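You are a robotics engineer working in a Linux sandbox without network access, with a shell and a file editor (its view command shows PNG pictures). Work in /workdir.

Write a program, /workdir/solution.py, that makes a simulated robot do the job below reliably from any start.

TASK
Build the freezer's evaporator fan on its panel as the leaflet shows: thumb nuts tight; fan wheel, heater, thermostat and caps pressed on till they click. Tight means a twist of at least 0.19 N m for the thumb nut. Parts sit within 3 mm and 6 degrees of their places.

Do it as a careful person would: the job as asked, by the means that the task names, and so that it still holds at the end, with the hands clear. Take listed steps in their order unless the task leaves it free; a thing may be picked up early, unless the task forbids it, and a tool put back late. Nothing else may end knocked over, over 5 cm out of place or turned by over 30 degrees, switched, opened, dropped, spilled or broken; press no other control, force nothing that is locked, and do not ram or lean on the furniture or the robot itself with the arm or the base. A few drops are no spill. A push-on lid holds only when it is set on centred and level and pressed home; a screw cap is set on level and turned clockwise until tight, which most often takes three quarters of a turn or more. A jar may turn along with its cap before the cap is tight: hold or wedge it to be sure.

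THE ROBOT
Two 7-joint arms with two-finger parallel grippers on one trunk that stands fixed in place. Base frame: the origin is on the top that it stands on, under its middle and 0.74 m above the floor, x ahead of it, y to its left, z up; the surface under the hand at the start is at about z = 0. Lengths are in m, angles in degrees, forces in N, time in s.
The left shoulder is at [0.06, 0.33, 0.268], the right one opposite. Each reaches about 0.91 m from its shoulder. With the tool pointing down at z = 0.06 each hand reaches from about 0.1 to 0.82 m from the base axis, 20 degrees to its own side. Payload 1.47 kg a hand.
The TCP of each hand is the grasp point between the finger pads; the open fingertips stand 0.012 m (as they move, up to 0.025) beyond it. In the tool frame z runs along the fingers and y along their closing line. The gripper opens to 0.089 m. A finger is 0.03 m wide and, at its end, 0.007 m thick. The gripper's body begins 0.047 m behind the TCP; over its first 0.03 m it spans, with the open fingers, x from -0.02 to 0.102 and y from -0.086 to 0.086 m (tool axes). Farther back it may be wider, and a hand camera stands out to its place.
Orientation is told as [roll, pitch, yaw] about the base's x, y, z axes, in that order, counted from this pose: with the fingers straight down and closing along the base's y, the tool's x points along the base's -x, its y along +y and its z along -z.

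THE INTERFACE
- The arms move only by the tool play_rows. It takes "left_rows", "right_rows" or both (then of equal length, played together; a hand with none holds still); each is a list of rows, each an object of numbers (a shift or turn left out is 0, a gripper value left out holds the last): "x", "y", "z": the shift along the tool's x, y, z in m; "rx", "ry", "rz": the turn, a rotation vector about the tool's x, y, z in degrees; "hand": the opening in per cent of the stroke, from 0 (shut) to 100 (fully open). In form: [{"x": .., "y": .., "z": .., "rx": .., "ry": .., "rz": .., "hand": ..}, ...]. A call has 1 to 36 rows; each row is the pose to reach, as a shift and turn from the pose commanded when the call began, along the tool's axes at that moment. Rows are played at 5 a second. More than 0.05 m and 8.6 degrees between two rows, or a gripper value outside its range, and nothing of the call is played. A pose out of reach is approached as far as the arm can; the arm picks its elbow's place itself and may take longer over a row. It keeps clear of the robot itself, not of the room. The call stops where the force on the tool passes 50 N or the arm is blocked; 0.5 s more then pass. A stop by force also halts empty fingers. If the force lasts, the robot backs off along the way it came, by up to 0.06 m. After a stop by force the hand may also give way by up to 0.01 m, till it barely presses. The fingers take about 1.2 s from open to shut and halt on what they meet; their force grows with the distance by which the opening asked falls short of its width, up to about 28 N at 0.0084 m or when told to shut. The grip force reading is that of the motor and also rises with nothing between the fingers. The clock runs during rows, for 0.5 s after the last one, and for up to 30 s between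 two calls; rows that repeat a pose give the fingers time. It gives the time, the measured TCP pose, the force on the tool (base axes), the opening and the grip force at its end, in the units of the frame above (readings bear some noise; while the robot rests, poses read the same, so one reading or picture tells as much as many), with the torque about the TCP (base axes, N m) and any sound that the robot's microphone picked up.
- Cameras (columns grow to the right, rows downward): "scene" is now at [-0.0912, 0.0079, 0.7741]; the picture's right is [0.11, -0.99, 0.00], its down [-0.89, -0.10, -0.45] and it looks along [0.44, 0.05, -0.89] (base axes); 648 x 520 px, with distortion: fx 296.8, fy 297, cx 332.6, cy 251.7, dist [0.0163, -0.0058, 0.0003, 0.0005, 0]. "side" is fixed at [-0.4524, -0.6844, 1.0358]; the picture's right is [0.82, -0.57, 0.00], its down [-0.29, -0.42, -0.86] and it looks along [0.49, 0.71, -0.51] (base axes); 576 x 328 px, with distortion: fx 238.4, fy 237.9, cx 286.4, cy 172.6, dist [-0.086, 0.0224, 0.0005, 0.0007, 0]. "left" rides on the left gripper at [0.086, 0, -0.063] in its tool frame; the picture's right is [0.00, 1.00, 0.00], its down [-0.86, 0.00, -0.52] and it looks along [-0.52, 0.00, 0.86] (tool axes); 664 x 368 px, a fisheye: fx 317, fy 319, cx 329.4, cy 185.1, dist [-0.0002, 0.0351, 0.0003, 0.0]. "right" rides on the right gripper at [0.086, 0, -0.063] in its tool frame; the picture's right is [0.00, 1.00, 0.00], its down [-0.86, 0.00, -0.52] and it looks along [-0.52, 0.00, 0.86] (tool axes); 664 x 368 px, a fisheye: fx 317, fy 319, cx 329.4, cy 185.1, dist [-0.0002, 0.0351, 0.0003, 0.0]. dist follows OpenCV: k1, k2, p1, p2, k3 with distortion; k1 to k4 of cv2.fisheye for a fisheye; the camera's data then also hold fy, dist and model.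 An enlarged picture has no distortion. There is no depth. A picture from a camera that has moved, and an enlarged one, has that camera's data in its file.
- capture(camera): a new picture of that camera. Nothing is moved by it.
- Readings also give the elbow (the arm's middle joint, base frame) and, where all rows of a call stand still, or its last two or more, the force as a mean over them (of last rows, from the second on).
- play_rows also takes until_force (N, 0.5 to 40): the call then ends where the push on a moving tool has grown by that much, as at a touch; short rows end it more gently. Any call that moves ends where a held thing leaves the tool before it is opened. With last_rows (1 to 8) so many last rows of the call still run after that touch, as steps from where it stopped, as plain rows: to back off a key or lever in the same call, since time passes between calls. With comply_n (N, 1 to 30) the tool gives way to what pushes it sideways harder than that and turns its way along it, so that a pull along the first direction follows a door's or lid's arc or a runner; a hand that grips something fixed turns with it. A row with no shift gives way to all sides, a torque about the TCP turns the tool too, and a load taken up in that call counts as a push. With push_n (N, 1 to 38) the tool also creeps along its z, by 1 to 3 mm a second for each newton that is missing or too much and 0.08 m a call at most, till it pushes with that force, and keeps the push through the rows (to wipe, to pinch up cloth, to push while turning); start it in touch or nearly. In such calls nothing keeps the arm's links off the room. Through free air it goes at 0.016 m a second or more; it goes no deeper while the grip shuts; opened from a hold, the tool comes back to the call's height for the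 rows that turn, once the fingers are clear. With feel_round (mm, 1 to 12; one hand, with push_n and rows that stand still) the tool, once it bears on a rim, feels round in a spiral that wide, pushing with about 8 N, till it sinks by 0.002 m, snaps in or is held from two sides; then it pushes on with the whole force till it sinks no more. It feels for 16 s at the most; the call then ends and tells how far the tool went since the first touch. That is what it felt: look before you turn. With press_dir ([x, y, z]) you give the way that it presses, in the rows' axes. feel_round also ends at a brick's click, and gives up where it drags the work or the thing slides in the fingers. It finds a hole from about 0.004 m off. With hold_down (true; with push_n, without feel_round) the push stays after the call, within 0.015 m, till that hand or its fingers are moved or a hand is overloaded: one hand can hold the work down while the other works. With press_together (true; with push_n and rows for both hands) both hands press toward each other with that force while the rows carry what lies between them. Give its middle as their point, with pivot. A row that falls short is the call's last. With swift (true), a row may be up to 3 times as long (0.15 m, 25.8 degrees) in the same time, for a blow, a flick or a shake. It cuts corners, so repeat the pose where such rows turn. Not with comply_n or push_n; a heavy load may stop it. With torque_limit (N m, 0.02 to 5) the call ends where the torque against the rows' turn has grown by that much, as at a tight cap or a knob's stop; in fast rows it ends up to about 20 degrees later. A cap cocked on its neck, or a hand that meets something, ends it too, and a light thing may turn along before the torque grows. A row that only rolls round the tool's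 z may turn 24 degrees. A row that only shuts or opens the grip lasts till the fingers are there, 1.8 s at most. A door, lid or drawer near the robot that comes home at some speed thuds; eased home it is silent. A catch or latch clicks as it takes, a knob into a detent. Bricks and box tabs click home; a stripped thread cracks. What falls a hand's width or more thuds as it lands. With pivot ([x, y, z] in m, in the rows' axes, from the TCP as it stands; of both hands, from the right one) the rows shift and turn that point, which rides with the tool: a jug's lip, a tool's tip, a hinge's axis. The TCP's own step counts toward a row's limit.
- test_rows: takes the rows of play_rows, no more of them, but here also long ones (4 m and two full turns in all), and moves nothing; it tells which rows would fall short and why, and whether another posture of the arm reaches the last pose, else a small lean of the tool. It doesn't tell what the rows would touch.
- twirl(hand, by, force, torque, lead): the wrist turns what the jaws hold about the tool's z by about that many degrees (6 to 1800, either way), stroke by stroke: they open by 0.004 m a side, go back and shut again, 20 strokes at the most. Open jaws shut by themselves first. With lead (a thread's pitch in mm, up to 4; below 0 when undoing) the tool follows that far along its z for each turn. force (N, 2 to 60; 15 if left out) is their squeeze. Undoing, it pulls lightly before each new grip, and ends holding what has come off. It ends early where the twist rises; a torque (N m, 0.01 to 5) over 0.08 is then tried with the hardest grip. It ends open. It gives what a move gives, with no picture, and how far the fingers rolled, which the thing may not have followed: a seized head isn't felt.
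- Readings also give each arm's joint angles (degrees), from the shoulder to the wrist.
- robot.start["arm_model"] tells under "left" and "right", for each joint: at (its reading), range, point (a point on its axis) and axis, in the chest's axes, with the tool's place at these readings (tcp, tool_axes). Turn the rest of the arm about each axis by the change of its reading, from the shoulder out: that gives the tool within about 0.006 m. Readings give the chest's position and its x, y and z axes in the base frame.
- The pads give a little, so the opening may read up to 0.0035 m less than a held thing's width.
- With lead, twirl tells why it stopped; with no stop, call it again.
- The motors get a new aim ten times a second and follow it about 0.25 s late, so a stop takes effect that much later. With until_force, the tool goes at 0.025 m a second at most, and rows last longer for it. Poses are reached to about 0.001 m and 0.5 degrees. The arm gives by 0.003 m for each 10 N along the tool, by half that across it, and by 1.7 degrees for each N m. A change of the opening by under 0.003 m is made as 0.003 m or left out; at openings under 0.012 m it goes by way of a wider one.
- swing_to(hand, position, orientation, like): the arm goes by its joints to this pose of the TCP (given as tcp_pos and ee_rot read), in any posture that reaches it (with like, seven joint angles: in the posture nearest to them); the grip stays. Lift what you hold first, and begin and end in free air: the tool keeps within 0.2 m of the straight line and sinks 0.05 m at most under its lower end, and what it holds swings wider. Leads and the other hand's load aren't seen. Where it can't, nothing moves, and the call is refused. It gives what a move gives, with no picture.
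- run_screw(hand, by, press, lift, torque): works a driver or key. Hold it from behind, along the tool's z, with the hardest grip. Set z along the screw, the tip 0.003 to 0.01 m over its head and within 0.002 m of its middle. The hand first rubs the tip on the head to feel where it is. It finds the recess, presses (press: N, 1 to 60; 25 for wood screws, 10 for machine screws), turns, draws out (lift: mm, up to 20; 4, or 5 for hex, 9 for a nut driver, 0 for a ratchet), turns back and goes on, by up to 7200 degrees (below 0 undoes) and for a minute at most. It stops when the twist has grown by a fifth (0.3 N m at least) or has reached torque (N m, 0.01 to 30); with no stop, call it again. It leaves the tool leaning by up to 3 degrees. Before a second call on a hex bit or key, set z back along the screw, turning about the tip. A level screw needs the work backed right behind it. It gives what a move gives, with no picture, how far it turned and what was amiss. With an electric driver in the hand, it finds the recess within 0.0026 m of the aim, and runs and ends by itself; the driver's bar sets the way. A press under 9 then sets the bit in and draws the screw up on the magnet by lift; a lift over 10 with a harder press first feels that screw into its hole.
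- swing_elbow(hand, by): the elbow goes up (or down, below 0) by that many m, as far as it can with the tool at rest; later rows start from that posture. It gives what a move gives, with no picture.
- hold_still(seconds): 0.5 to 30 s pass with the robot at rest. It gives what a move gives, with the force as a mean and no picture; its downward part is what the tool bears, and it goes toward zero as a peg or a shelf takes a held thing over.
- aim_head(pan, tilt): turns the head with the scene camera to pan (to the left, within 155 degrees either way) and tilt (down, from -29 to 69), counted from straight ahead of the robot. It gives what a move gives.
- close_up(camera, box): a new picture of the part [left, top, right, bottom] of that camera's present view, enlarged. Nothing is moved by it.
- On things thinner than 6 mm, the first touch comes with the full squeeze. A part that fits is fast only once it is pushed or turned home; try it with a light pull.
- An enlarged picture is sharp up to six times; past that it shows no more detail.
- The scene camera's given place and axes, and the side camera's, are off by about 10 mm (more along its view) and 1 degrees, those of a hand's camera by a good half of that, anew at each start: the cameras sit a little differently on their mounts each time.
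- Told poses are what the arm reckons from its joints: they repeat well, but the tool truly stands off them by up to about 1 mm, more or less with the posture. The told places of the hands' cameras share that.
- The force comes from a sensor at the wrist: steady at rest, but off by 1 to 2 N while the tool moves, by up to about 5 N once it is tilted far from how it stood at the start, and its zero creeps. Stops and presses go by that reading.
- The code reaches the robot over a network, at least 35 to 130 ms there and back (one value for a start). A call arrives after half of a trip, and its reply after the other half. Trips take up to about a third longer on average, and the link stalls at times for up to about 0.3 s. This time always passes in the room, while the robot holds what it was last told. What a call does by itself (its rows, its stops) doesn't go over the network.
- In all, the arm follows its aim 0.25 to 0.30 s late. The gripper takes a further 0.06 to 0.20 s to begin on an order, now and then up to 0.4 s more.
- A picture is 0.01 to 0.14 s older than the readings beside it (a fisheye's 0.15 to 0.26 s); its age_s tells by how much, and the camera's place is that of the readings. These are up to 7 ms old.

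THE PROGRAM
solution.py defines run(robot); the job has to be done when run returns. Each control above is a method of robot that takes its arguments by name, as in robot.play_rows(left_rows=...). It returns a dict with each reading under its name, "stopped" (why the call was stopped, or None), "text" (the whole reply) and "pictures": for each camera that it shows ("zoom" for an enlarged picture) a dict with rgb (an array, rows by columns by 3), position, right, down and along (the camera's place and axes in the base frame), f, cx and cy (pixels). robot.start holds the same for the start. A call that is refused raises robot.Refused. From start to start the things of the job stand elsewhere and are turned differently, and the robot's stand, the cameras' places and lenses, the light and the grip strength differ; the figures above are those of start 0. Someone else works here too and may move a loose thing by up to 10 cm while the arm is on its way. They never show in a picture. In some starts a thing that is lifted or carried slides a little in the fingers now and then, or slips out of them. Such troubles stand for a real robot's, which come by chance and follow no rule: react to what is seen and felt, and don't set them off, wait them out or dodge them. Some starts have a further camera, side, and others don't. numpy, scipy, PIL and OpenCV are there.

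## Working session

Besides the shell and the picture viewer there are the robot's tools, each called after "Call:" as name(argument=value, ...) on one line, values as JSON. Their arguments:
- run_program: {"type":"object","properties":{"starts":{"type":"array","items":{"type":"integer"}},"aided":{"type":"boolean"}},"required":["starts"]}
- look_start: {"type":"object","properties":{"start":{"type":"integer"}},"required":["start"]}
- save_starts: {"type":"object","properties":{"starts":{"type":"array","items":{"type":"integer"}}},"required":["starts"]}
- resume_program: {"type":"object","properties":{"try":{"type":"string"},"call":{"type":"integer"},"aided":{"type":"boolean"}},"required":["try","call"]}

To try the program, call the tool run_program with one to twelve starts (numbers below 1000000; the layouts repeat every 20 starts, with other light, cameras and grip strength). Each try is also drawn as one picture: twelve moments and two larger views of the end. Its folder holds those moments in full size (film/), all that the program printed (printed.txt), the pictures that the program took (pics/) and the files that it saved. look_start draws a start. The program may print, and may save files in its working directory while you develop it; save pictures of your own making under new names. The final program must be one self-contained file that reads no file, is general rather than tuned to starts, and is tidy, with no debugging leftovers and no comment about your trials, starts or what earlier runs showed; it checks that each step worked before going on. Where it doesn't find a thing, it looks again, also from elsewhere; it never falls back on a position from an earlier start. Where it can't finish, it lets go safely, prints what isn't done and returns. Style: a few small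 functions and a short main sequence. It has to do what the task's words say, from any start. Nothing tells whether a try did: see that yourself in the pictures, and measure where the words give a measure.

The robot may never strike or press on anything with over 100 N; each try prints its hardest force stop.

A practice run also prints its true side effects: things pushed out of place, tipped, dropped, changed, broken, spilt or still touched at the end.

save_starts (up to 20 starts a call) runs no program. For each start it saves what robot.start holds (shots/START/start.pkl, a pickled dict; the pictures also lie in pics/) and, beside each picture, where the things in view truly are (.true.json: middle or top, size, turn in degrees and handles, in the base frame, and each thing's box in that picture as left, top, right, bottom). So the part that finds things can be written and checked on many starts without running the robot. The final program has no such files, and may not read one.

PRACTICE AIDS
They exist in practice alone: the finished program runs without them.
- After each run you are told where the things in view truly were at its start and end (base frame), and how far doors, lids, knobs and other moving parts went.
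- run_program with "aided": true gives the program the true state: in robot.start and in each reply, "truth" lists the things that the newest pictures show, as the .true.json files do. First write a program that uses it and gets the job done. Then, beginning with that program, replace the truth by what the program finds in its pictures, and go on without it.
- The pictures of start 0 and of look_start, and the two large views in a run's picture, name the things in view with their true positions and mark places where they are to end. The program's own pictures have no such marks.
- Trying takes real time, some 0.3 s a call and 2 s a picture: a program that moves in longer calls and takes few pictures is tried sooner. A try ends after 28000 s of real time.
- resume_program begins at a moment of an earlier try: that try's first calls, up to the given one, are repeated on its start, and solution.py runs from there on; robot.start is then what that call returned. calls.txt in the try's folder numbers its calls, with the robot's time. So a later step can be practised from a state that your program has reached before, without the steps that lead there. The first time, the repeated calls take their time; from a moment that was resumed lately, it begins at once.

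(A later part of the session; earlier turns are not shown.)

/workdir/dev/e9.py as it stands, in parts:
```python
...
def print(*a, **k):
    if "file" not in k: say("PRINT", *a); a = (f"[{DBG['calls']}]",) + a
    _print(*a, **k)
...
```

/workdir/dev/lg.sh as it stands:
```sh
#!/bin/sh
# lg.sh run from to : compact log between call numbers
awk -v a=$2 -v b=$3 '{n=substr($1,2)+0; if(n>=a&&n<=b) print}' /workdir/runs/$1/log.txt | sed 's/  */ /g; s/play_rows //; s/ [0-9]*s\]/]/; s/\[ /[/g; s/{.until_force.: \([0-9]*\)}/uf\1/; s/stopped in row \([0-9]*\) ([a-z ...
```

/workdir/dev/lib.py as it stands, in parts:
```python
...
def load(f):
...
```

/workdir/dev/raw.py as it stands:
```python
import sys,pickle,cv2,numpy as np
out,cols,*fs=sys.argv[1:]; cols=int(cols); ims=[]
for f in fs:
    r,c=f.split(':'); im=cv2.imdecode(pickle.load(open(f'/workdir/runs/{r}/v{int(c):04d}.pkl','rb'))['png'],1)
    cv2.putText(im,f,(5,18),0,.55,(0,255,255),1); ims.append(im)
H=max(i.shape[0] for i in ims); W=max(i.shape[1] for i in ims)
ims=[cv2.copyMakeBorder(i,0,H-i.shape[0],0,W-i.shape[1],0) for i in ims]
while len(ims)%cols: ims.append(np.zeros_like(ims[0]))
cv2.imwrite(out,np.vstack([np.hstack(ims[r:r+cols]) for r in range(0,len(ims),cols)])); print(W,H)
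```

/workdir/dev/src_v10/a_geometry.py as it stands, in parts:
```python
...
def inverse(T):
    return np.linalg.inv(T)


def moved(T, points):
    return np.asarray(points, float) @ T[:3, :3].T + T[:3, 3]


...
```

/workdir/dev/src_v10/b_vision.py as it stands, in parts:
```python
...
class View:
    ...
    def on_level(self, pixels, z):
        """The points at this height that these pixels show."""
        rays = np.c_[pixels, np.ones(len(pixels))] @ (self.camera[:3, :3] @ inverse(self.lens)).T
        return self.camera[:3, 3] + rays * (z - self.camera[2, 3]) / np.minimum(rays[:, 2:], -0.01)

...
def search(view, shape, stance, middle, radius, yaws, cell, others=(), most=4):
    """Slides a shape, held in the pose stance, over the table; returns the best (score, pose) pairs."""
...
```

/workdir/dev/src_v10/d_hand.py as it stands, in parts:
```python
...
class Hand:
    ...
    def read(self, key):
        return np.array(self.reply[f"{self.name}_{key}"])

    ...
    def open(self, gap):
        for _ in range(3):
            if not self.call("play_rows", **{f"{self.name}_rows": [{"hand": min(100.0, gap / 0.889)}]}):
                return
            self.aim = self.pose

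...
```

```bash
cd /workdir; sh dev/lg.sh 044_start14 186 196 200 | grep -v "fit P "; echo; sh dev/lg.sh 044_start15 519 530 200 | grep -v "fit P "; echo;  sh dev/lg.sh 044_start17 434 452 200 | grep -v "fit P "
```

```text
[186] swing_to [431.2 348.6 511.3] [103.9, -53.9, -106.8] F [-0.2, -0.3, 1.4] gap 29.7 [-2 -60 2 150 143 11 4]
[187] swing_to [350.7 395.1 359. ] [36.4, -54.7, -31.1] F [0.7, -0.4, 1.1] gap 29.7 [2 -60 0 151 157 -30 3]
[188] swing_to [252.9 293.7 245.2] [0.0, -0.1, -88.5] F [0.1, 0.1, -0.1] gap 29.7 [63 -33 -33 139 162 -70 -48]
[189] CROWD 37
[191] [252.9 293.7 245.1] [0.0, -0.2, -88.4] F [0.2, 0.1, -0.1] gap 32.3 
[192] [251.1 294.4 69.6] [0.0, -0.1, -88.8] F [-0.3, -0.4, 0.2] gap 32.3 
[193] fit strap 0.03/284 [252.78 295.14 3. -0.01 0. 91.01] d [1.4 0.65 0.33 0. 0. -0.34]
[193] PRINT strap: the part is not where it was
[194] [251.2 294.6 245.2] [0.0, -0.2, -88.9] F [0.0, 0.0, 0.1] gap 32.3 
[195] SEEN strap tilt 0 93@[244. 323. 3.] 37@[243. 369. 3.]
[195] TRUTH [244, 324, 9]/0
[196] swing_to [244. 323.2 244.8] [0.0, 0.2, 91.9] F [0.0, -0.1, -0.1] gap 32.3 [48 -33 -28 141 164 -70 121]

[519] fit thermostat 0.98/266 [167.1 -18.56 13.7 0.14 -0.37 -140.4 ] d [-0.05 0.13 0.58 -0.2 -0.11 -0. ]
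[519] SEATED thermostat [-0.05 -0.13 0.58 0.22 -0.04 0. ] tool [0.13 0.05 -0.58]
[520] [167.4 -19.2 245.8] [0.2, -0.1, -50.6] F [0.6, -0.4, -0.1] gap 29.2 
[520] ===== 10 heater
[521] swing_to [418.6 -381.3 245.2] [-0.2, 0.0, -179.8] F [0.1, -0.2, 0.2] gap 29.2 [-8 -21 0 135 0 66 -8]
[522] CROWD 80
[524] [418.7 -381.3 245.2] [-0.1, 0.0, -179.7] F [0.1, -0.1, 0.0] gap 21.3 
[525] [417.3 -381.5 70.6] [-0.2, -0.1, -179.7] F [0.2, -0.3, 0.1] gap 21.3 
[526] fit heater 0.79/266 [418.01 -381.21 10.51 -0.03 -0.03 90.23] d [-0.11 0.16 -0.07 0. -0.01 0.14]
[527] uf6 [417.7 -381.4 33.1] [-0.2, 0.0, -179.7] F [-0.1, -0.6, 1.2] gap 21.3 r10 TOUCH
[527] PRINT heater: the fingers did not get to the part
[528] [418.1 -381.6 245.1] [-0.1, 0.0, -179.7] F [0.1, -0.1, 0.1] gap 21.3 
[529] TRUTH
[530] swing_to [329.4 -229.9 245.1] [-0.1, 0.1, -90.1] F [0.3, -0.4, 0.5] gap 21.3 [20 -38 0 147 0 71 -70]

[434] fit heater 0.73/255 [206.4 36.97 27.62 -0.07 0.27 -152.96] d [-0.18 0.6 0.15 0.11 0.06 -0.18]
[434] fit heater 0.73/256 [206.13 37.65 28.84 -0.31 1.2 -153.01] d [-0.45 1.28 1.37 0.73 0.38 -0.25]
[434] SEATED heater [-0.12 -0.62 0.15 -0.13 0. -0.18] tool [0.62 0.12 -0.15]
[435] [205.7 36. 244.7] [0.2, 0.0, -62.6] F [0.2, -1.6, 0.5] gap 18.1 
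[435] ===== 11 grommet
[436] swing_to [364.7 -301.6 244.8] [-0.4, -0.2, 179.8] F [0.1, -1.8, 0.9] gap 18.1 [5 -33 0 144 0 69 5]
[437] CROWD 0
[439] [365. -301.2 244.8] [-0.3, -0.2, -180.0] F [0.2, -1.7, 0.6] gap 25.2 
[440] [363.9 -300.9 70.3] [-0.3, -0.3, -180.0] F [0.1, -1.8, 0.7] gap 25.2 
[441] fit grommet 1.00/290 [364.57 -301.2 3.69 0. 0.03 -0. ] d [-0.25 -0.68 0.24 0. 0.03 -0. ]
[442] uf6 [364.9 -300.9 32.8] [-0.2, -0.2, -180.0] F [-0.6, -1.1, 3.0] gap 24.8 r9 TOUCH
[442] PRINT grommet: the fingers did not get to the part
[443] [364.4 -300.8 244.3] [-0.3, -0.2, -180.0] F [0.4, -1.8, 0.6] gap 25.2 
[444] SEEN grommet tilt 0 28@[365. -301. 4.]
[444] SEEN grommet tilt 30 24@[363. -300. 4.]
[444] SEEN grommet tilt 90 10@[367. -301. 4.] 8@[369. -300. 4.]
[444] TRUTH [365, -301, 10]/0 [330, -246, 10]/0 [271, -248, 10]/0 [281, -278, 10]/0
[445] swing_to [329.6 -245.3 244.6] [0.0, 0.1, 165.1] F [0.2, -1.7, 0.4] gap 25.2 [18 -39 0 148 0 71 33]
[446] CROWD 0
[447] TRUTH [365, -301, 10]/0 [330, -246, 10]/0 [271, -248, 10]/0 [281, -278, 10]/0
[448] [329.9 -245.5 244.7] [0.0, 0.0, 165.2] F [0.4, -1.8, 0.5] gap 25.2 
[449] uf8 [329.5 -246.4 70.2] [0.0, 0.0, 165.2] F [0.4, -1.8, 0.8] gap 25.2 
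[450] fit grommet 1.00/288 [329.81 -246.24 3.86 -0.03 0.01 0. ] d [-0.23 -0.18 0.37 -0.03 0.01 0. ]
[450] fit grommet 1.00/288 [329.81 -246.24 3.86 -0.03 0.01 0. ] d [-0.23 -0.18 -0.14 -0.03 0.01 0. ]
[450] fit grommet 0.21/239 [333.01 -263.29 3.94 0. -0. 0. ] d [-0.03 -0.74 -0.06 0. -0. 0. ]
[450] fit grommet 0.19/221 [321.95 -260.84 3.58 0. 0. -0. ] d [2.41 -1.28 -0.42 0. 0. -0. ]
[450] fit grommet 0.04/167 [307.69 -253.18 4. 0. 0. -0. ] d [0.15 0.38 -0. 0. 0. -0. ]
[450] SEEN grommet tilt 0 202@[330. -246. 4.]
[450] fit grommet~ 0.46/273 [325.37 -245.02 1.14 0.02 -0. 170.26] d [-3.17 1.03 -2.86 0. 0.02 5.26]
[450] fit grommet~ 0.18/288 [328.94 -247.4 3.24 0. -0. -68.92] d [0.39 -1.34 -0.76 0. -0. 36.08]
[450] fit grommet~ 0.31/288 [328.15 -245.73 3.54 -0. -0. -17.13] d [-0.39 0.33 -0.46 -0. -0. -2.13]
[450] fit grommet~ 0.17/288 [327.49 -246.26 3.38 0. -0. 59.43] d [-1.05 -0.2 -0.62 0. -0. -15.57]
[450] fit grommet~ 0.47/291 [332.18 -246.99 3.82 -0.01 0. 163.22] d [-0.87 0.56 -0.18 -0. -0.01 -1.78]
[450] fit grommet~ 0.25/290 [332.45 -246.11 2.33 -0.01 -0. -109.13] d [-0.59 1.45 -1.67 -0.01 0. -4.13]
[450] fit grommet~ 0.29/294 [334.03 -247.56 2.26 -0. 0. -17.51] d [0.99 -0. -1.74 -0. 0. -2.51]
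[450] fit grommet~ 0.26/294 [332.41 -248.2 3.07 -0. 0. 70.82] d [-0.64 -0.65 -0.93 -0. 0. -4.18]
[450] fit grommet~ 0.58/295 [332.55 -248.88 3.47 0.02 -0.03 77.37] d [-1.99 0.18 -0.53 0.04 -0.01 -5.13]
[450] fit grommet~ 0.42/299 [334.99 -248.42 5.21 -0.01 0. 157.81] d [0.44 0.64 1.21 -0. -0.01 -14.69]
[450] SEEN grommet tilt 90 82@[333. -249. 3.]
[451] uf6 [329.6 -246.3 30.4] [0.0, -0.1, 165.2] F [0.2, -1.8, 0.6] gap 25.2 
[452] [329.6 -246.3 30.4] [0.0, -0.1, 165.2] F [0.2, -1.7, 0.6] gap 14.1 
```

```bash
cd /workdir; python3 dev/raw.py viz/a.png 4 044_start17:438 044_start17:441 044_start15:523 044_start15:526; sh dev/lg.sh 044_start17 634 668 200 | grep -v "fit "; sh dev/lg.sh 044_start15 530 542 200 | grep -v "fit P"
```

```text
664 664
[634] [233. 121.5 245.6] [0.2, -0.3, -53.0] F [0.4, -2.1, 0.6] gap 21.6 
[634] ===== 14 grommet
[635] swing_to [240. -519.8 300. ] [-0.2, -0.1, 179.8] F [0.1, -2.1, 0.9] gap 21.6 [-48 -44 1 141 1 82 -47]
[636] swing_to [347.4 12.4 245. ] [0.2, 0.0, 30.0] F [0.1, 0.1, -0.3] gap 21.6 [45 -8 3 123 0 65 -102]
[637] CROWD 62
[638] TRUTH [233, 123, 122]/0 [346, 10, 18]/0 [346, 182, 122]/0 [405, 68, 122]/0
[639] [347.3 12.3 245.1] [0.2, 0.0, 30.0] F [0.0, 0.4, -0.3] gap 24.8 
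[640] uf8 [350.1 12.2 77.6] [0.2, 0.0, 30.0] F [0.1, 0.1, -0.5] gap 24.8 
[641] SEEN grommet tilt 0 208@[346. 10. 12.]
[641] SEEN grommet tilt 90 91@[344. 8. 10.] 86@[334. 3. 11.]
[642] uf6 [350.8 11. 70.7] [0.3, -0.1, 30.0] F [0.3, -0.2, 0.7] gap 24.4 r4 TOUCH
[642] PRINT grommet: the fingers did not get to the part
[643] [349.8 13.9 244.2] [0.1, 0.0, 30.0] F [0.1, 0.0, -0.8] gap 24.8 
[644] swing_to [329.9 330.7 245.4] [-0.3, 0.3, 90.0] F [0.2, 0.0, -0.1] gap 24.8 [1 -42 -1 150 -1 72 -89]
[645] TRUTH [233, 123, 122]/0 [346, 10, 18]/0 [346, 182, 122]/0 [405, 68, 122]/0
[646] swing_to [329.9 460.6 245.3] [-0.1, 0.3, 89.9] F [0.3, 0.1, -0.7] gap 24.8 [-24 -35 -2 145 -1 70 -115]
[647] TRUTH [233, 123, 122]/0 [346, 10, 18]/0 [346, 182, 122]/0 [405, 68, 122]/0
[648] swing_to [329.9 199.5 245.3] [-0.1, -0.1, 89.9] F [0.0, -0.2, -0.7] gap 24.8 [26 -35 0 145 0 70 -64]
[649] SEEN grommet tilt 90 16@[175. 137. -0.] 15@[349. 223. -0.]
[649] TRUTH [233, 123, 122]/0 [346, 10, 18]/0 [346, 182, 122]/0 [405, 68, 122]/0
[650] swing_to [412.8 330.1 437.4] [-0.3, 49.9, 179.8] F [0.4, 0.0, -0.8] gap 24.8 [0 -60 0 150 0 40 0]
[651] swing_to [432.8 320.2 529.4] [74.1, 37.3, -115.5] F [0.0, 0.4, -0.2] gap 24.8 [0 -60 0 150 50 20 0]
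[652] swing_to [433. 329.9 537.6] [93.1, -9.9, -107.3] F [0.4, -0.2, -0.9] gap 24.8 [0 -60 0 150 100 17 0]
[653] swing_to [431. 348.2 511.2] [104.2, -54.0, -107.1] F [0.3, -0.5, -0.8] gap 24.8 [-2 -60 1 150 144 11 2]
[654] swing_to [350.4 394.4 359.1] [36.4, -54.6, -31.0] F [0.2, -0.3, -0.3] gap 24.8 [2 -60 0 151 156 -30 5]
[655] swing_to [174.4 136.7 245. ] [0.2, 0.2, -101.8] F [0.1, 0.0, -0.6] gap 24.8 [117 -28 -40 134 161 -69 -14]
[656] CROWD 284
[657] TRUTH [233, 123, 122]/0 [346, 10, 18]/0 [346, 182, 122]/0 [405, 68, 122]/0
[657] PRINT grommet: things no longer lie as they did
[658] TRUTH [233, 123, 122]/0 [346, 10, 18]/0 [346, 182, 122]/0 [405, 68, 122]/0
[659] swing_to [350.9 394.8 359.3] [35.6, -54.6, -30.3] F [0.2, -0.3, -0.5] gap 24.8 [2 -60 0 150 157 -30 4]
[660] swing_to [431.6 348.1 512.1] [104.2, -53.9, -107.2] F [0.1, -0.3, -0.6] gap 24.8 [0 -60 0 150 145 10 0]
[661] swing_to [433.6 330.3 537.6] [92.9, -9.4, -107.1] F [0.4, -0.1, -0.7] gap 24.8 [-1 -60 0 150 100 17 0]
[662] swing_to [433.4 319.4 528.7] [74.0, 37.2, -115.4] F [0.1, -0.4, -1.0] gap 24.8 [0 -60 0 150 50 20 0]
[663] swing_to [413. 329.9 437.5] [0.1, 50.1, -179.8] F [-0.2, -0.2, -0.6] gap 24.8 [0 -60 0 150 0 40 0]
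[664] swing_to [329.8 329.9 245.2] [0.0, -0.1, 90.0] F [0.4, -0.3, -0.5] gap 24.8 [1 -42 -1 149 -1 72 -89]
[665] TRUTH [233, 123, 122]/0 [346, 10, 18]/0 [346, 182, 122]/0 [405, 68, 122]/0
[666] swing_to [330.1 459.6 244.6] [0.0, 0.0, 90.0] F [-0.3, 0.2, -0.6] gap 24.8 [-23 -35 -2 145 -1 70 -114]
[667] TRUTH [233, 123, 122]/0 [346, 10, 18]/0 [346, 182, 122]/0 [405, 68, 122]/0
[668] swing_to [329.7 199.6 245.2] [-0.1, -0.2, 90.0] F [-0.3, 0.2, -0.5] gap 24.8 [26 -35 0 145 0 70 -64]
[530] swing_to [329.4 -229.9 245.1] [-0.1, 0.1, -90.1] F [0.3, -0.4, 0.5] gap 21.3 [20 -38 0 147 0 71 -70]
[531] SEEN heater tilt 0 46@[419. -382. 11.] 46@[419. -382. 11.] 31@[436. -382. 11.]
[531] TRUTH
[532] swing_to [419.2 -382.5 245.3] [-0.1, -0.1, -179.0] F [-0.1, -0.3, 0.0] gap 21.3 [-7 -21 -1 135 0 66 -9]
[533] CROWD 588
[534] TRUTH
[535] [419. -382.3 245. ] [-0.1, -0.1, -178.8] F [0.2, -0.4, -0.6] gap 21.3 
[536] uf8 [418. -381.7 70.6] [-0.1, -0.1, -179.8] F [0.3, 0.0, 0.1] gap 21.3 
[537] fit heater 0.80/265 [418.03 -381.43 10.53 -0.01 -0.01 90.23] d [-0.21 0.2 -0.17 0. -0.02 0.2 ]
[537] fit heater 0.80/265 [418.06 -381.43 10.62 -0.11 -0.11 90.22] d [0.03 -0. 0.09 0. -0.12 -0.01]
[537] fit heater 0.80/265 [418.06 -381.43 10.62 -0.11 -0.11 90.22] d [0.03 -0. 0.09 0. -0.12 -0. ]
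[537] fit heater 0.80/265 [418.06 -381.43 10.62 -0.11 -0.11 90.22] d [0.03 -0. 0.09 0. -0.13 -0.01]
[538] uf6 [419.2 -381.9 32.3] [-0.2, 0.1, -179.8] F [-0.4, -1.2, 4.3] gap 21.3 
[539] [419.2 -381.6 31.8] [-0.3, 0.3, -179.8] F [1.3, -1.0, 3.5] gap 12.4 
[540] fit heater 0.85/250 [418.09 -381.48 11.21 -0.07 -0.07 90.26] d [0.06 -0.05 0.68 -0. -0.07 0.04]
[541] uf9 [418. -381.4 50.6] [-0.2, 0.1, -179.8] F [0.2, 0.2, 0.0] gap 12.1 
[542] [418.4 -381.7 245.6] [0.0, -0.1, -179.8] F [0.4, -0.3, -0.3] gap 12.1 
```

View /workdir/viz/a.png

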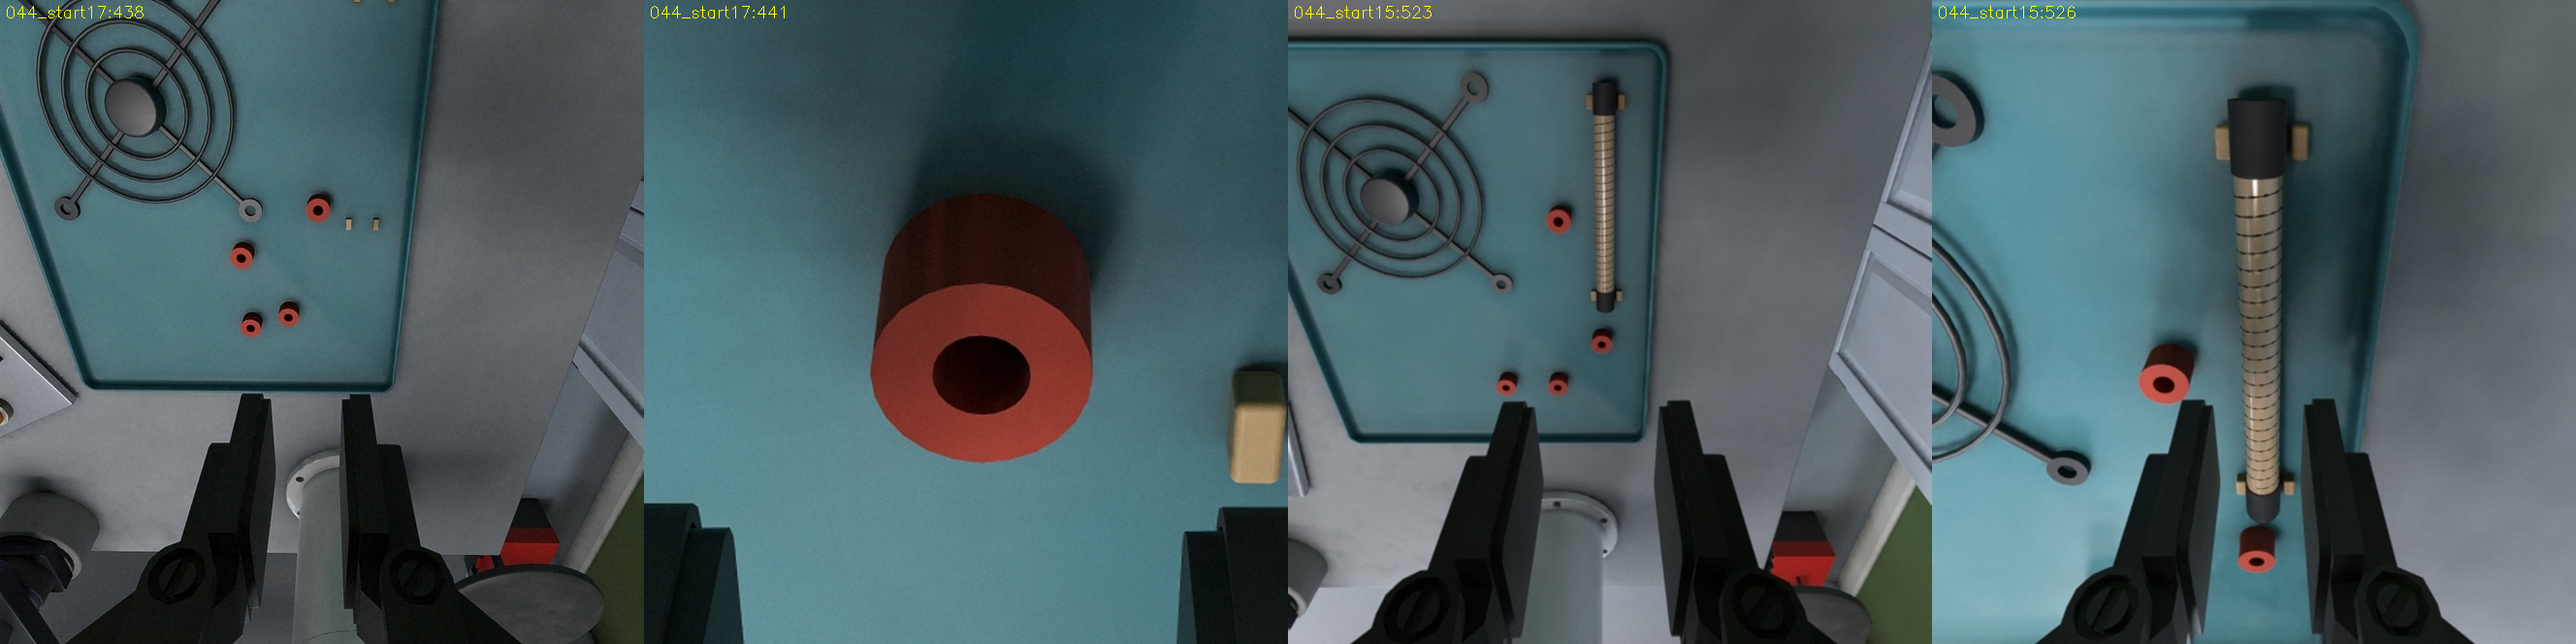

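```bash
cd /workdir; sh dev/lg.sh 044_start12 728 741 170 | grep -v "fit P" | grep -v "fit grommet~ 0.[0-4]"; echo; for r in 11:915 13:657 14:780 16:683; do echo == $r; sh dev/lg.sh 044_start${r%:*} ${r#*:} 1100 150 | grep -E "SEEN|TRUTH|PRINT|CROWD [0-9]{3}" | awk '{k=$0; sub(/^\[[0-9]+\] /,"",k); if(k~/TRUTH/){ if(k==t) next; t=k}; print}' | head -34; done
```

```text
[728] swing_to [242. -139.1 244.6] [0.1, 0.1, 177.3] F [1.2, -0.5, -0.3] gap 22.0 [68 6 1 107 0 67 66]
[729] CROWD 1613
[730] TRUTH [231, 21, 122]/0 [225, 149, 122]/0 [231, -139, 7]/90 [353, 155, 122]/0
[731] [242. -139. 244.6] [0.1, 0.0, 177.3] F [1.1, -0.4, -0.2] gap 22.0 
[732] uf8 [242.7 -138.6 67.4] [0.1, 0.0, 177.8] F [1.4, -0.1, -0.2] gap 22.0 
[733] fit grommet~ 0.93/296 [232.43 -138.65 -0.16 0.23 -0.25 87.32] d [0.12 0.08 -0.4 0.3 -0.01 -0.64]
[733] fit grommet 0.45/287 [231.51 -140.48 -1.97 0.03 -0. 0. ] d [-2.27 -0.21 -1.97 0.03 -0. 0. ]
[733] fit grommet 0.42/142 [216.21 -153.05 2.87 0.03 0. -0. ] d [1.89 0.68 -1.13 0.03 0. -0. ]
[733] fit grommet 0.31/267 [237.36 -124.87 1.01 0.05 -0. 0. ] d [2.03 -0.12 1.01 0.05 -0. 0. ]
[733] fit grommet~ 0.56/295 [234.37 -140.74 -2.2 0. 0.01 -1.82] d [-0.97 -0.47 -2.2 0. 0.01 -1.82]
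[733] fit grommet~ 0.93/296 [232.43 -138.65 -0.15 0.24 -0.24 87.31] d [-1.35 0.07 -0.15 0.31 -0.01 4.81]
[733] SEEN grommet tilt 90 174@[232. -139. -0.]
[734] uf6 [243. -139.2 28.4] [-0.4, -0.1, 177.3] F [1.1, 0.0, 0.5] gap 22.0 r10 TOUCH
[735] [243.1 -139.2 28.6] [-0.4, -0.1, 177.6] F [1.2, 0.0, 0.1] gap 13.6 
[737] uf9 [242.6 -139.2 47.9] [-0.4, -0.1, 177.6] F [1.7, -0.1, -2.4] gap 13.6 
[738] [242.3 -139.3 244.3] [-0.5, -0.1, 177.5] F [1.2, 0.1, -2.1] gap 14.0 
[739] swing_to [388.8 427.6 244.7] [-0.1, 0.0, 178.0] F [1.4, -0.1, -0.2] gap 8.8 [-16 -26 -1 139 0 67 -18] heard: thud
[740] CROWD 0
[741] [388.1 427. 76.8] [-0.1, -0.1, 178.0] F [1.4, -0.2, -0.1] gap 8.8 

== 11:915
[919] PRINT cap: the part slipped out of the fingers
[927] PRINT cap: the part is not on its seat
[929] TRUTH [177, 151, 142]/0
[936] SEEN cap tilt 0 265@[283. 258. 5.]
[936] SEEN cap tilt 90 77@[283. 261. 2.] 79@[283. 262. -1.]
[936] SEEN cap tilt 180 183@[283. 258. 1.]
[963] SEEN cap tilt 120 16@[525. 296. 0.]
[965] CROWD 2009
[966] PRINT cap: things no longer lie as they did
[973] SEEN cap tilt 120 17@[512. 140. -0.]
[975] CROWD 2009
[976] PRINT cap: things no longer lie as they did
[987] SEEN cap tilt 90 11@[181. 454. 4.]
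[995] PRINT cap: things no longer lie as they did
[1003] SEEN cap tilt 120 16@[524. 297. -0.]
[1004] PRINT cap: the arm can't get there
[1006] CROWD 2009
[1007] SEEN cap tilt 0 27@[607. 280. -0.]
[1007] PRINT cap: things no longer lie as they did
[1009] CROWD 2009
[1010] SEEN cap tilt 120 20@[524. 129. 1.]
[1010] PRINT cap: things no longer lie as they did
[1012] CROWD 2009
[1013] PRINT cap: things no longer lie as they did
[1024] SEEN cap tilt 120 20@[82. 387. -0.]
[1025] PRINT cap: the arm can't get there
[1025] PRINT cap: the arm can't get there
[1025] PRINT cap: the arm can't get there
[1025] PRINT cap: the arm can't get there
[1025] PRINT cap: the arm can't get there
[1025] PRINT cap: the arm can't get there
[1025] PRINT cap: the arm can't get there
[1025] PRINT cap: the arm can't get there
[1025] PRINT FAILED 19 the cap could not be put on
== 13:657
[661] PRINT cap: the part slipped out of the fingers
[662] SEEN cap tilt 120 15@[276. 62. 11.]
[662] TRUTH [422, 93, 139]/138
[668] SEEN cap tilt 0 266@[295. 303. 5.]
[668] SEEN cap tilt 90 110@[293. 306. 3.] 100@[293. 306. 0.]
[668] SEEN cap tilt 180 181@[295. 303. 2.]
[699] SEEN cap tilt 0 271@[300. 258. 4.]
[699] SEEN cap tilt 90 91@[300. 261. -1.] 94@[300. 262. 3.]
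[699] SEEN cap tilt 180 185@[300. 258. 1.]
[726] CROWD 572
[731] PRINT cap: the fingers did not get to the part
[739] SEEN cap tilt 120 14@[532. 142. -0.]
[741] CROWD 2010
[742] SEEN cap tilt 90 8@[393. 139. 12.] 8@[419. 138. 11.]
[742] PRINT cap: things no longer lie as they did
[745] SEEN cap tilt 90 13@[554. 23. -0.] 14@[554. 24. -0.] 8@[553. -3. -0.]
[745] PRINT cap: things no longer lie as they did
[748] CROWD 2009
[749] SEEN cap tilt 90 7@[380. 24. 103.]
[749] PRINT cap: things no longer lie as they did
[753] SEEN cap tilt 120 18@[316. 13. 12.] 15@[318. 115. 12.]
[753] PRINT cap: things no longer lie as they did
[755] CROWD 957
[756] SEEN cap tilt 90 11@[475. -13. 11.]
[756] PRINT cap: things no longer lie as they did
[759] CROWD 1018
[764] PRINT cap: the fingers did not get to the part
[766] SEEN cap tilt 120 17@[631. -93. 0.]
[767] PRINT cap: the arm can't get there
[769] CROWD 2009
[770] SEEN cap tilt 120 24@[579. -7. -1.]
[770] PRINT cap: things no longer lie as they did
[772] CROWD 2009
[773] PRINT cap: things no longer lie as they did
== 14:780
[784] PRINT cap: the part slipped out of the fingers
[791] PRINT cap: the part is not on its seat
[793] SEEN cap tilt 0 32@[362. 150. 11.]
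[793] SEEN cap tilt 90 14@[298. 151. 11.] 14@[270. 152. 11.] 11@[283. 152. 12.] 12@[318. 151. 11.]
[793] TRUTH [306, 326, 14]/0
[799] SEEN cap tilt 0 267@[307. 326. 4.]
[799] SEEN cap tilt 90 118@[305. 329. 3.] 93@[305. 328. 0.]
[799] SEEN cap tilt 180 180@[307. 326. 1.]
[827] TRUTH [371, 126, 142]/0
[830] SEEN cap tilt 0 263@[308. 281. 4.]
[830] SEEN cap tilt 90 117@[306. 284. 3.] 87@[306. 283. 0.]
[830] SEEN cap tilt 180 178@[308. 281. 1.]
[861] SEEN cap tilt 0 270@[309. 236. 4.]
[861] SEEN cap tilt 90 99@[309. 239. 3.] 100@[309. 239. 0.]
[861] SEEN cap tilt 180 185@[309. 236. 1.]
[888] CROWD 309
[892] SEEN cap tilt 0 234@[362. 150. 12.]
[892] SEEN cap tilt 180 114@[362. 150. 9.]
[893] PRINT cap: the fingers did not get to the part
[895] SEEN cap tilt 0 32@[362. 149. 11.]
[897] CROWD 501
[901] SEEN cap tilt 0 177@[362. 150. 12.]
[902] PRINT cap: the fingers did not get to the part
[904] SEEN cap tilt 0 21@[362. 149. 11.]
[906] CROWD 704
[910] SEEN cap tilt 0 170@[362. 150. 12.]
[911] PRINT cap: the fingers did not get to the part
[913] SEEN cap tilt 0 23@[361. 150. 11.]
[916] CROWD 903
[920] SEEN cap tilt 0 253@[361. 150. 12.]
[920] SEEN cap tilt 180 112@[361. 150. 9.]
[921] PRINT cap: the fingers did not get to the part
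[923] SEEN cap tilt 0 25@[361. 150. 11.] 19@[528. 259. 0.]
[926] CROWD 1406
== 16:683
[687] PRINT cap: the part slipped out of the fingers
[688] SEEN cap tilt 0 26@[374. 181. -0.]
[688] TRUTH [298, 311, 14]/0
[694] SEEN cap tilt 0 273@[298. 312. 4.]
[694] SEEN cap tilt 90 111@[296. 314. 1.] 92@[296. 314. -2.]
[694] SEEN cap tilt 150 94@[301. 308. 3.]
[694] SEEN cap tilt 180 185@[298. 312. 1.]
[722] TRUTH [429, 106, 142]/0
[725] SEEN cap tilt 0 274@[308. 267. 5.]
[725] SEEN cap tilt 90 77@[307. 271. 1.]
[725] SEEN cap tilt 150 95@[310. 264. 3.]
[725] SEEN cap tilt 180 186@[308. 267. 2.]
[756] SEEN cap tilt 0 275@[318. 223. 4.]
[756] SEEN cap tilt 90 89@[317. 227. 2.] 72@[317. 226. -0.]
[756] SEEN cap tilt 150 108@[319. 221. 0.]
[756] SEEN cap tilt 180 187@[318. 223. 1.]
[787] SEEN cap tilt 0 270@[374. 180. 1.]
[787] SEEN cap tilt 180 129@[374. 180. -2.]
[788] PRINT cap: the fingers did not get to the part
[790] SEEN cap tilt 0 34@[375. 180. 0.]
[790] SEEN cap tilt 90 8@[387. 82. 11.] 12@[400. 75. 11.]
[796] SEEN cap tilt 0 271@[374. 180. 0.]
[796] SEEN cap tilt 180 127@[374. 180. -3.]
[806] PRINT cap: the part slipped out of the fingers
[808] SEEN cap tilt 0 29@[374. 180. -0.]
[814] SEEN cap tilt 0 265@[374. 180. 1.]
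[814] SEEN cap tilt 180 125@[374. 180. -3.]
[815] PRINT cap: the fingers did not get to the part
[817] SEEN cap tilt 0 34@[374. 180. 0.]
[817] SEEN cap tilt 90 11@[399. 77. 11.] 11@[387. 84. 11.]
[817] SEEN cap tilt 150 12@[581. 176. 0.]
[820] CROWD 107
[824] SEEN cap tilt 0 269@[374. 180. 0.]
[824] SEEN cap tilt 180 123@[374. 180. -3.]
```

```bash
cd /workdir; python3 dev/raw.py viz/a.png 3 044_start13:662 044_start13:749 044_start11:928 044_start14:892 044_start10:666 044_start11:629 2>&1 | tail -1; python3 - <<'E'
import glob,re,numpy as np,collections
D=collections.defaultdict(list)
for f in sorted(glob.glob('runs/0[34]*/log.txt')):
    name=None;hist=[]
    for l in open(f):
        m=re.search(r'===== \d+ (.*)',l)
        if m: name=m[1]
        m=re.search(r'play_rows \w+ (\{.*?\})? *\[.*?\] \[.*?\] F \[(.*?)\]',l)
        if m:
            F=np.array(m[2].split(','),float); hist.append(F)
            if m[1] and "'until_force': 9" in m[1] and len(hist)>3: D[name].append((round(F[2]-hist[-4][2],1),f.split('/')[1],l.split()[0]))
for k,v in D.items():
    v.sort(); print(k,len(v),np.median([x[0] for x in v]),v[:4],v[-1])
E
```

```text
FileNotFoundError: [Errno 2] No such file or directory: '/workdir/runs/044_start11/v0928.pkl'
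spacer 141 -0.2 [(np.float64(-0.8), '040_start65', '[34'), (np.float64(-0.8), '040_start69', '[64'), (np.float64(-0.7), '034_start34', '[64'), (np.float64(-0.7), '040_start68', '[34')] (np.float64(0.2), '044_start17', '[34')
bush 128 -0.2 [(np.float64(-0.9), '040_start69', '[167'), (np.float64(-0.8), '034_start32', '[155'), (np.float64(-0.8), '044_start17', '[160'), (np.float64(-0.7), '040_start68', '[94')] (np.float64(0.6), '040_start64', '[154')
motor 72 -4.0 [(np.float64(-4.5), '034_start25', '[130'), (np.float64(-4.4), '036_start42', '[131'), (np.float64(-4.3), '031_start3', '[327'), (np.float64(-4.3), '036_start43', '[124')] (np.float64(0.0), '036_start39', '[130')
strap 63 -0.4 [(np.float64(-0.8), '034_start23', '[191'), (np.float64(-0.8), '036_start44', '[191'), (np.float64(-0.8), '036_start49', '[191'), (np.float64(-0.7), '030_start19', '[192')] (np.float64(0.1), '034_start34', '[191')
thumb nut 187 -0.6 [(np.float64(-1.3), '039_start8', '[34'), (np.float64(-1.1), '042_start79', '[314'), (np.float64(-1.0), '031_start3', '[254'), (np.float64(-1.0), '040_start65', '[295')] (np.float64(0.0), '043_start7', '[291')
fan wheel 64 -0.3 [(np.float64(-0.8), '043_start6', '[348'), (np.float64(-0.8), '043_start7', '[359'), (np.float64(-0.7), '043_start0', '[344'), (np.float64(-0.7), '044_start16', '[359')] (np.float64(0.1), '042_start79', '[422')
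thermostat 66 -0.3 [(np.float64(-0.7), '034_start29', '[395'), (np.float64(-0.7), '040_start62', '[384'), (np.float64(-0.7), '040_start64', '[379'), (np.float64(-0.7), '044_start14', '[458')] (np.float64(4.6), '042_start79', '[584')
heater 63 -0.5 [(np.float64(-1.1), '030_start18', '[418'), (np.float64(-1.0), '034_start33', '[402'), (np.float64(-0.9), '030_start19', '[448'), (np.float64(-0.8), '032_start5', '[490')] (np.float64(0.1), '034_start32', '[402')
grommet 254 -0.2 [(np.float64(-2.2), '044_start12', '[737'), (np.float64(-1.1), '044_start14', '[579'), (np.float64(-0.8), '036_start45', '[581'), (np.float64(-0.8), '040_start61', '[514')] (np.float64(0.5), '036_start38', '[595')
guard 64 -1.0 [(np.float64(-1.6), '043_start7', '[623'), (np.float64(-1.5), '034_start32', '[627'), (np.float64(-1.5), '044_start17', '[762'), (np.float64(-1.4), '036_start45', '[778')] (np.float64(-0.5), '044_start16', '[634')
cap 206 -0.2 [(np.float64(-0.9), '040_start64', '[719'), (np.float64(-0.7), '036_start44', '[639'), (np.float64(-0.7), '044_start15', '[883'), (np.float64(-0.6), '031_start0', '[224')] (np.float64(0.3), '044_start15', '[852')
```

View /workdir/viz/a.png

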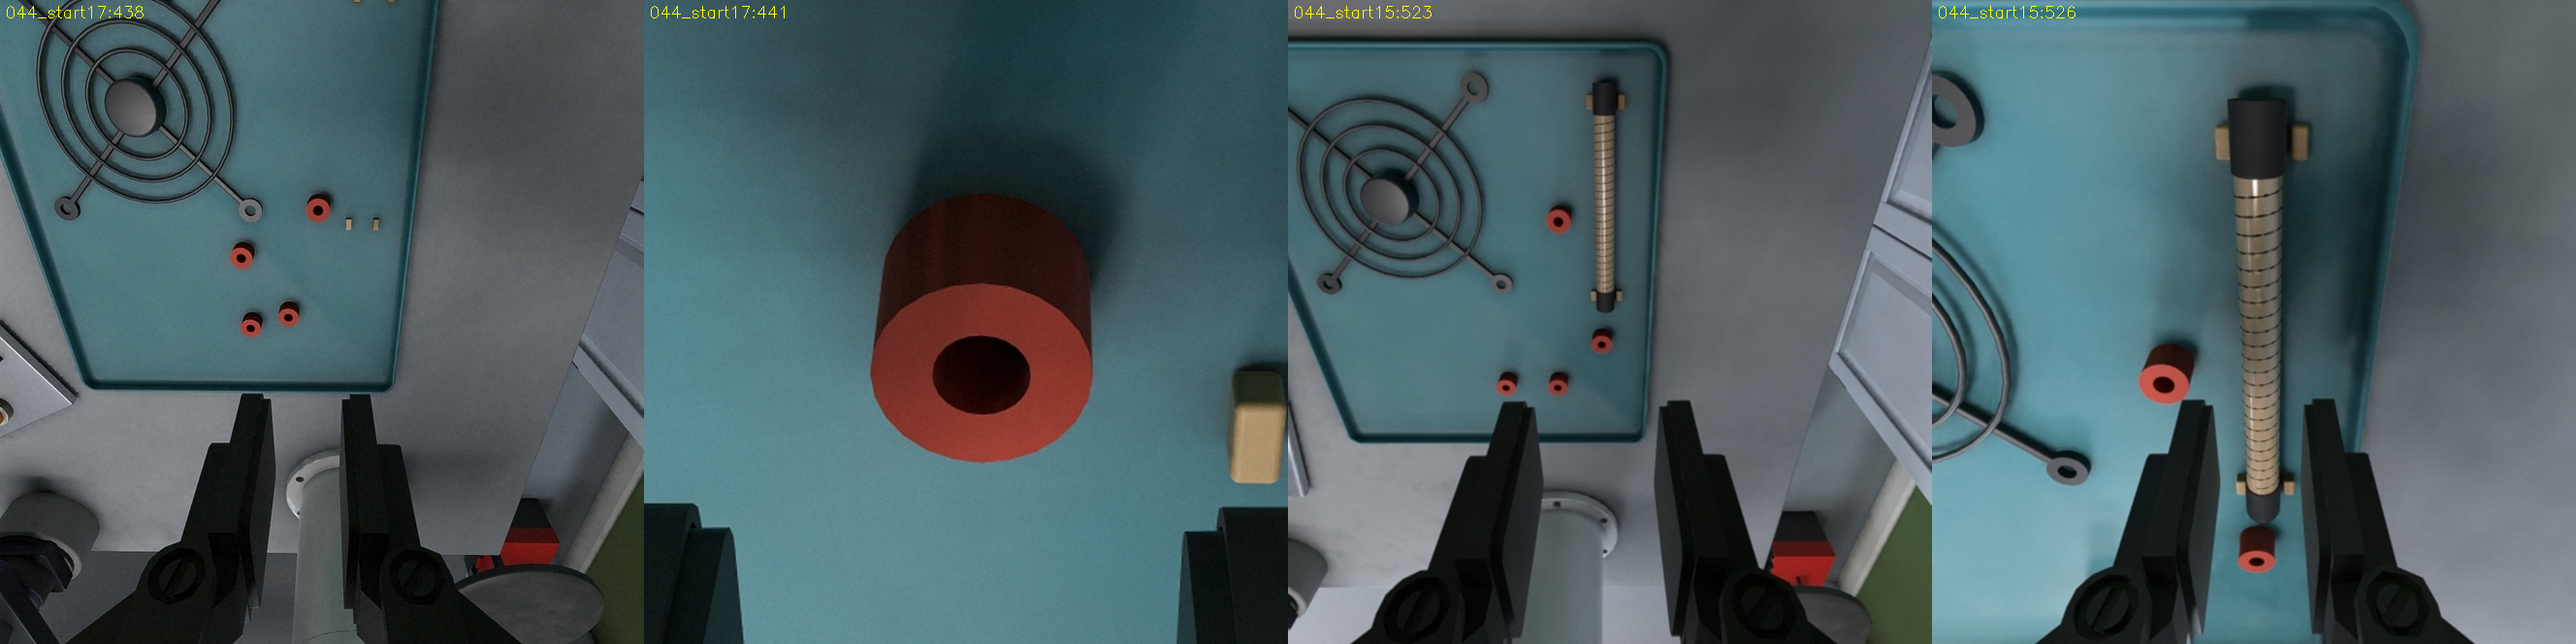

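```bash
cd /workdir; python3 dev/raw.py viz/a.png 3 044_start13:662 044_start13:749 044_start11:929 044_start14:892 044_start10:666 044_start11:629 2>&1 | tail -1
```

```text
664 664
```

View /workdir/viz/a.png

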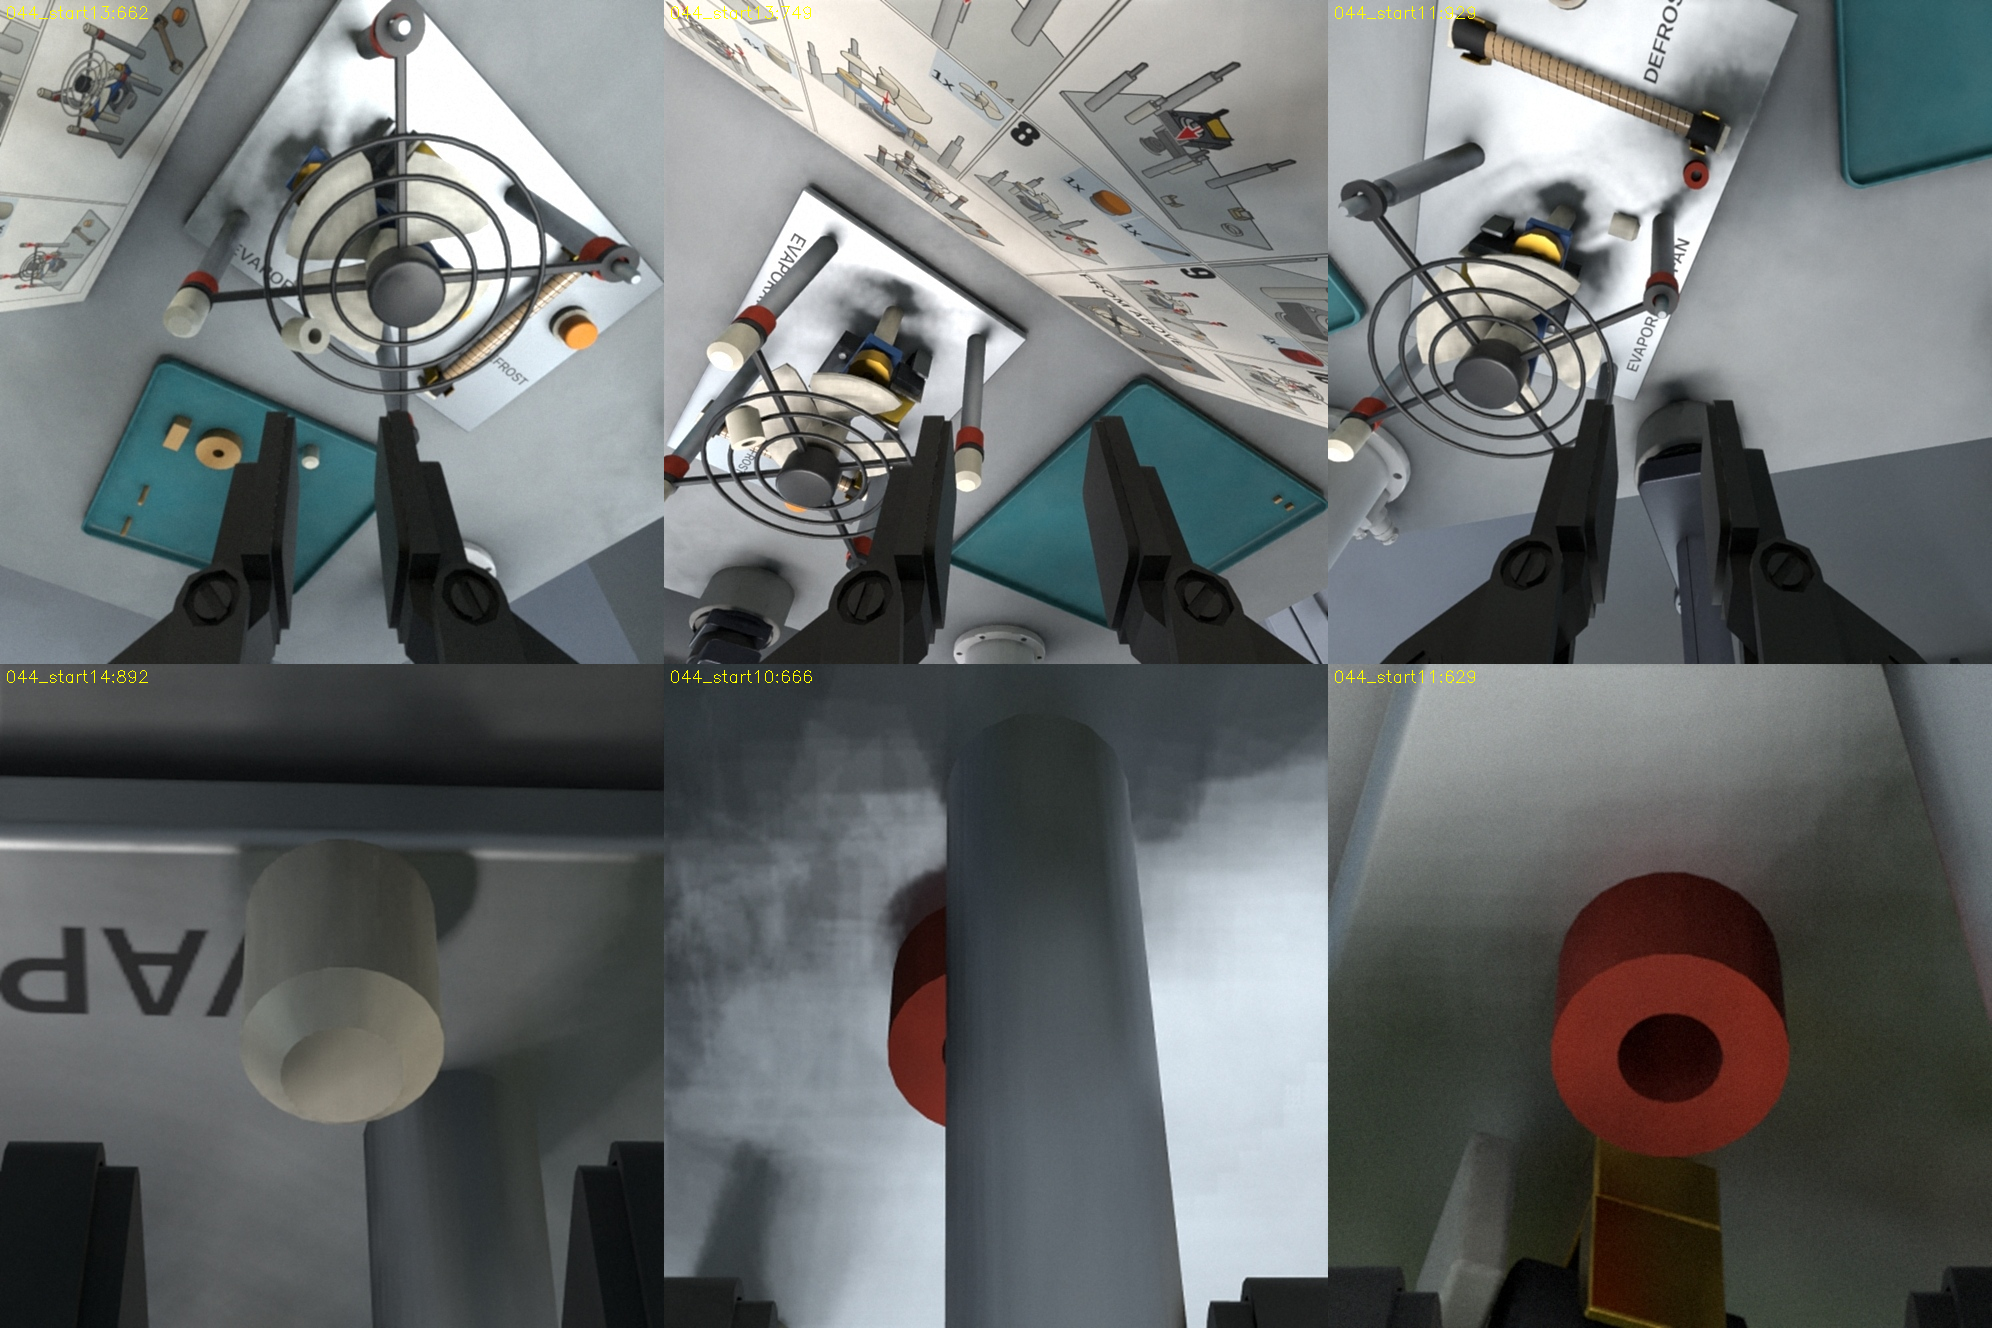

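```bash
cd /workdir; cat > /tmp/t.py <<'E'
exec(open('/workdir/dev/lib.py').read())
# heater rests: back-project the tan blocks
import itertools
for f in ('044_start15/v0526','044_start17/v0438','044_start15/v0523'):
    v=load(f'runs/{f}.pkl'); b=v.bench
    H=[t for t in b.loose+b.taken if t.part is HEATER][0].pose
    r,g,bl=v.rgb.transpose(2,0,1); m=((r>1.15*bl)&(g>1.1*bl)&(r>60)&(r<1.4*g)).astype(np.uint8)
    n,lab,st,cen=cv2.connectedComponentsWithStats(m)
    for k in range(1,n):
        if 15<st[k,4]<900:
            px=np.argwhere(lab==k)[:,::-1]
            P=moved(inverse(H),v.on_level(px,10))
            if abs(P[:,0]).max()<25 and abs(P[:,1]).min()>45: print(f,st[k,4],P.min(0),P.max(0))
E
python3 /tmp/t.py
```

```text
044_start15/v0526 487 [  7.3  -68.65  -0.62] [ 10.83 -61.04  -0.62]
044_start15/v0526 490 [-12.04 -68.5   -0.62] [ -8.38 -61.09  -0.62]
044_start15/v0526 108 [ -5.01 -56.09  -0.62] [ -2.93 -48.02  -0.61]
044_start15/v0526 139 [-12.37  59.51  -0.55] [-8.13 67.07 -0.54]
044_start17/v0438 18 [  6.72 -60.92  -0.93] [ 10.43 -60.06  -0.93]
044_start17/v0438 21 [-12.4  -60.95  -0.93] [ -8.65 -60.09  -0.93]
044_start17/v0438 63 [ 6.93 61.51 -0.93] [11.02 68.47 -0.93]
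044_start17/v0438 64 [-12.15  61.4   -0.93] [-7.91 68.36 -0.93]
044_start15/v0523 82 [  7.16 -67.69  -1.49] [ 10.18 -61.    -1.49]
044_start15/v0523 84 [-11.88 -67.71  -1.49] [ -8.9  -60.5   -1.49]
044_start15/v0523 46 [ 7.02 61.11 -1.42] [10.02 68.41 -1.41]
044_start15/v0523 46 [-12.51  61.13  -1.42] [-8.84 67.6  -1.41]
```

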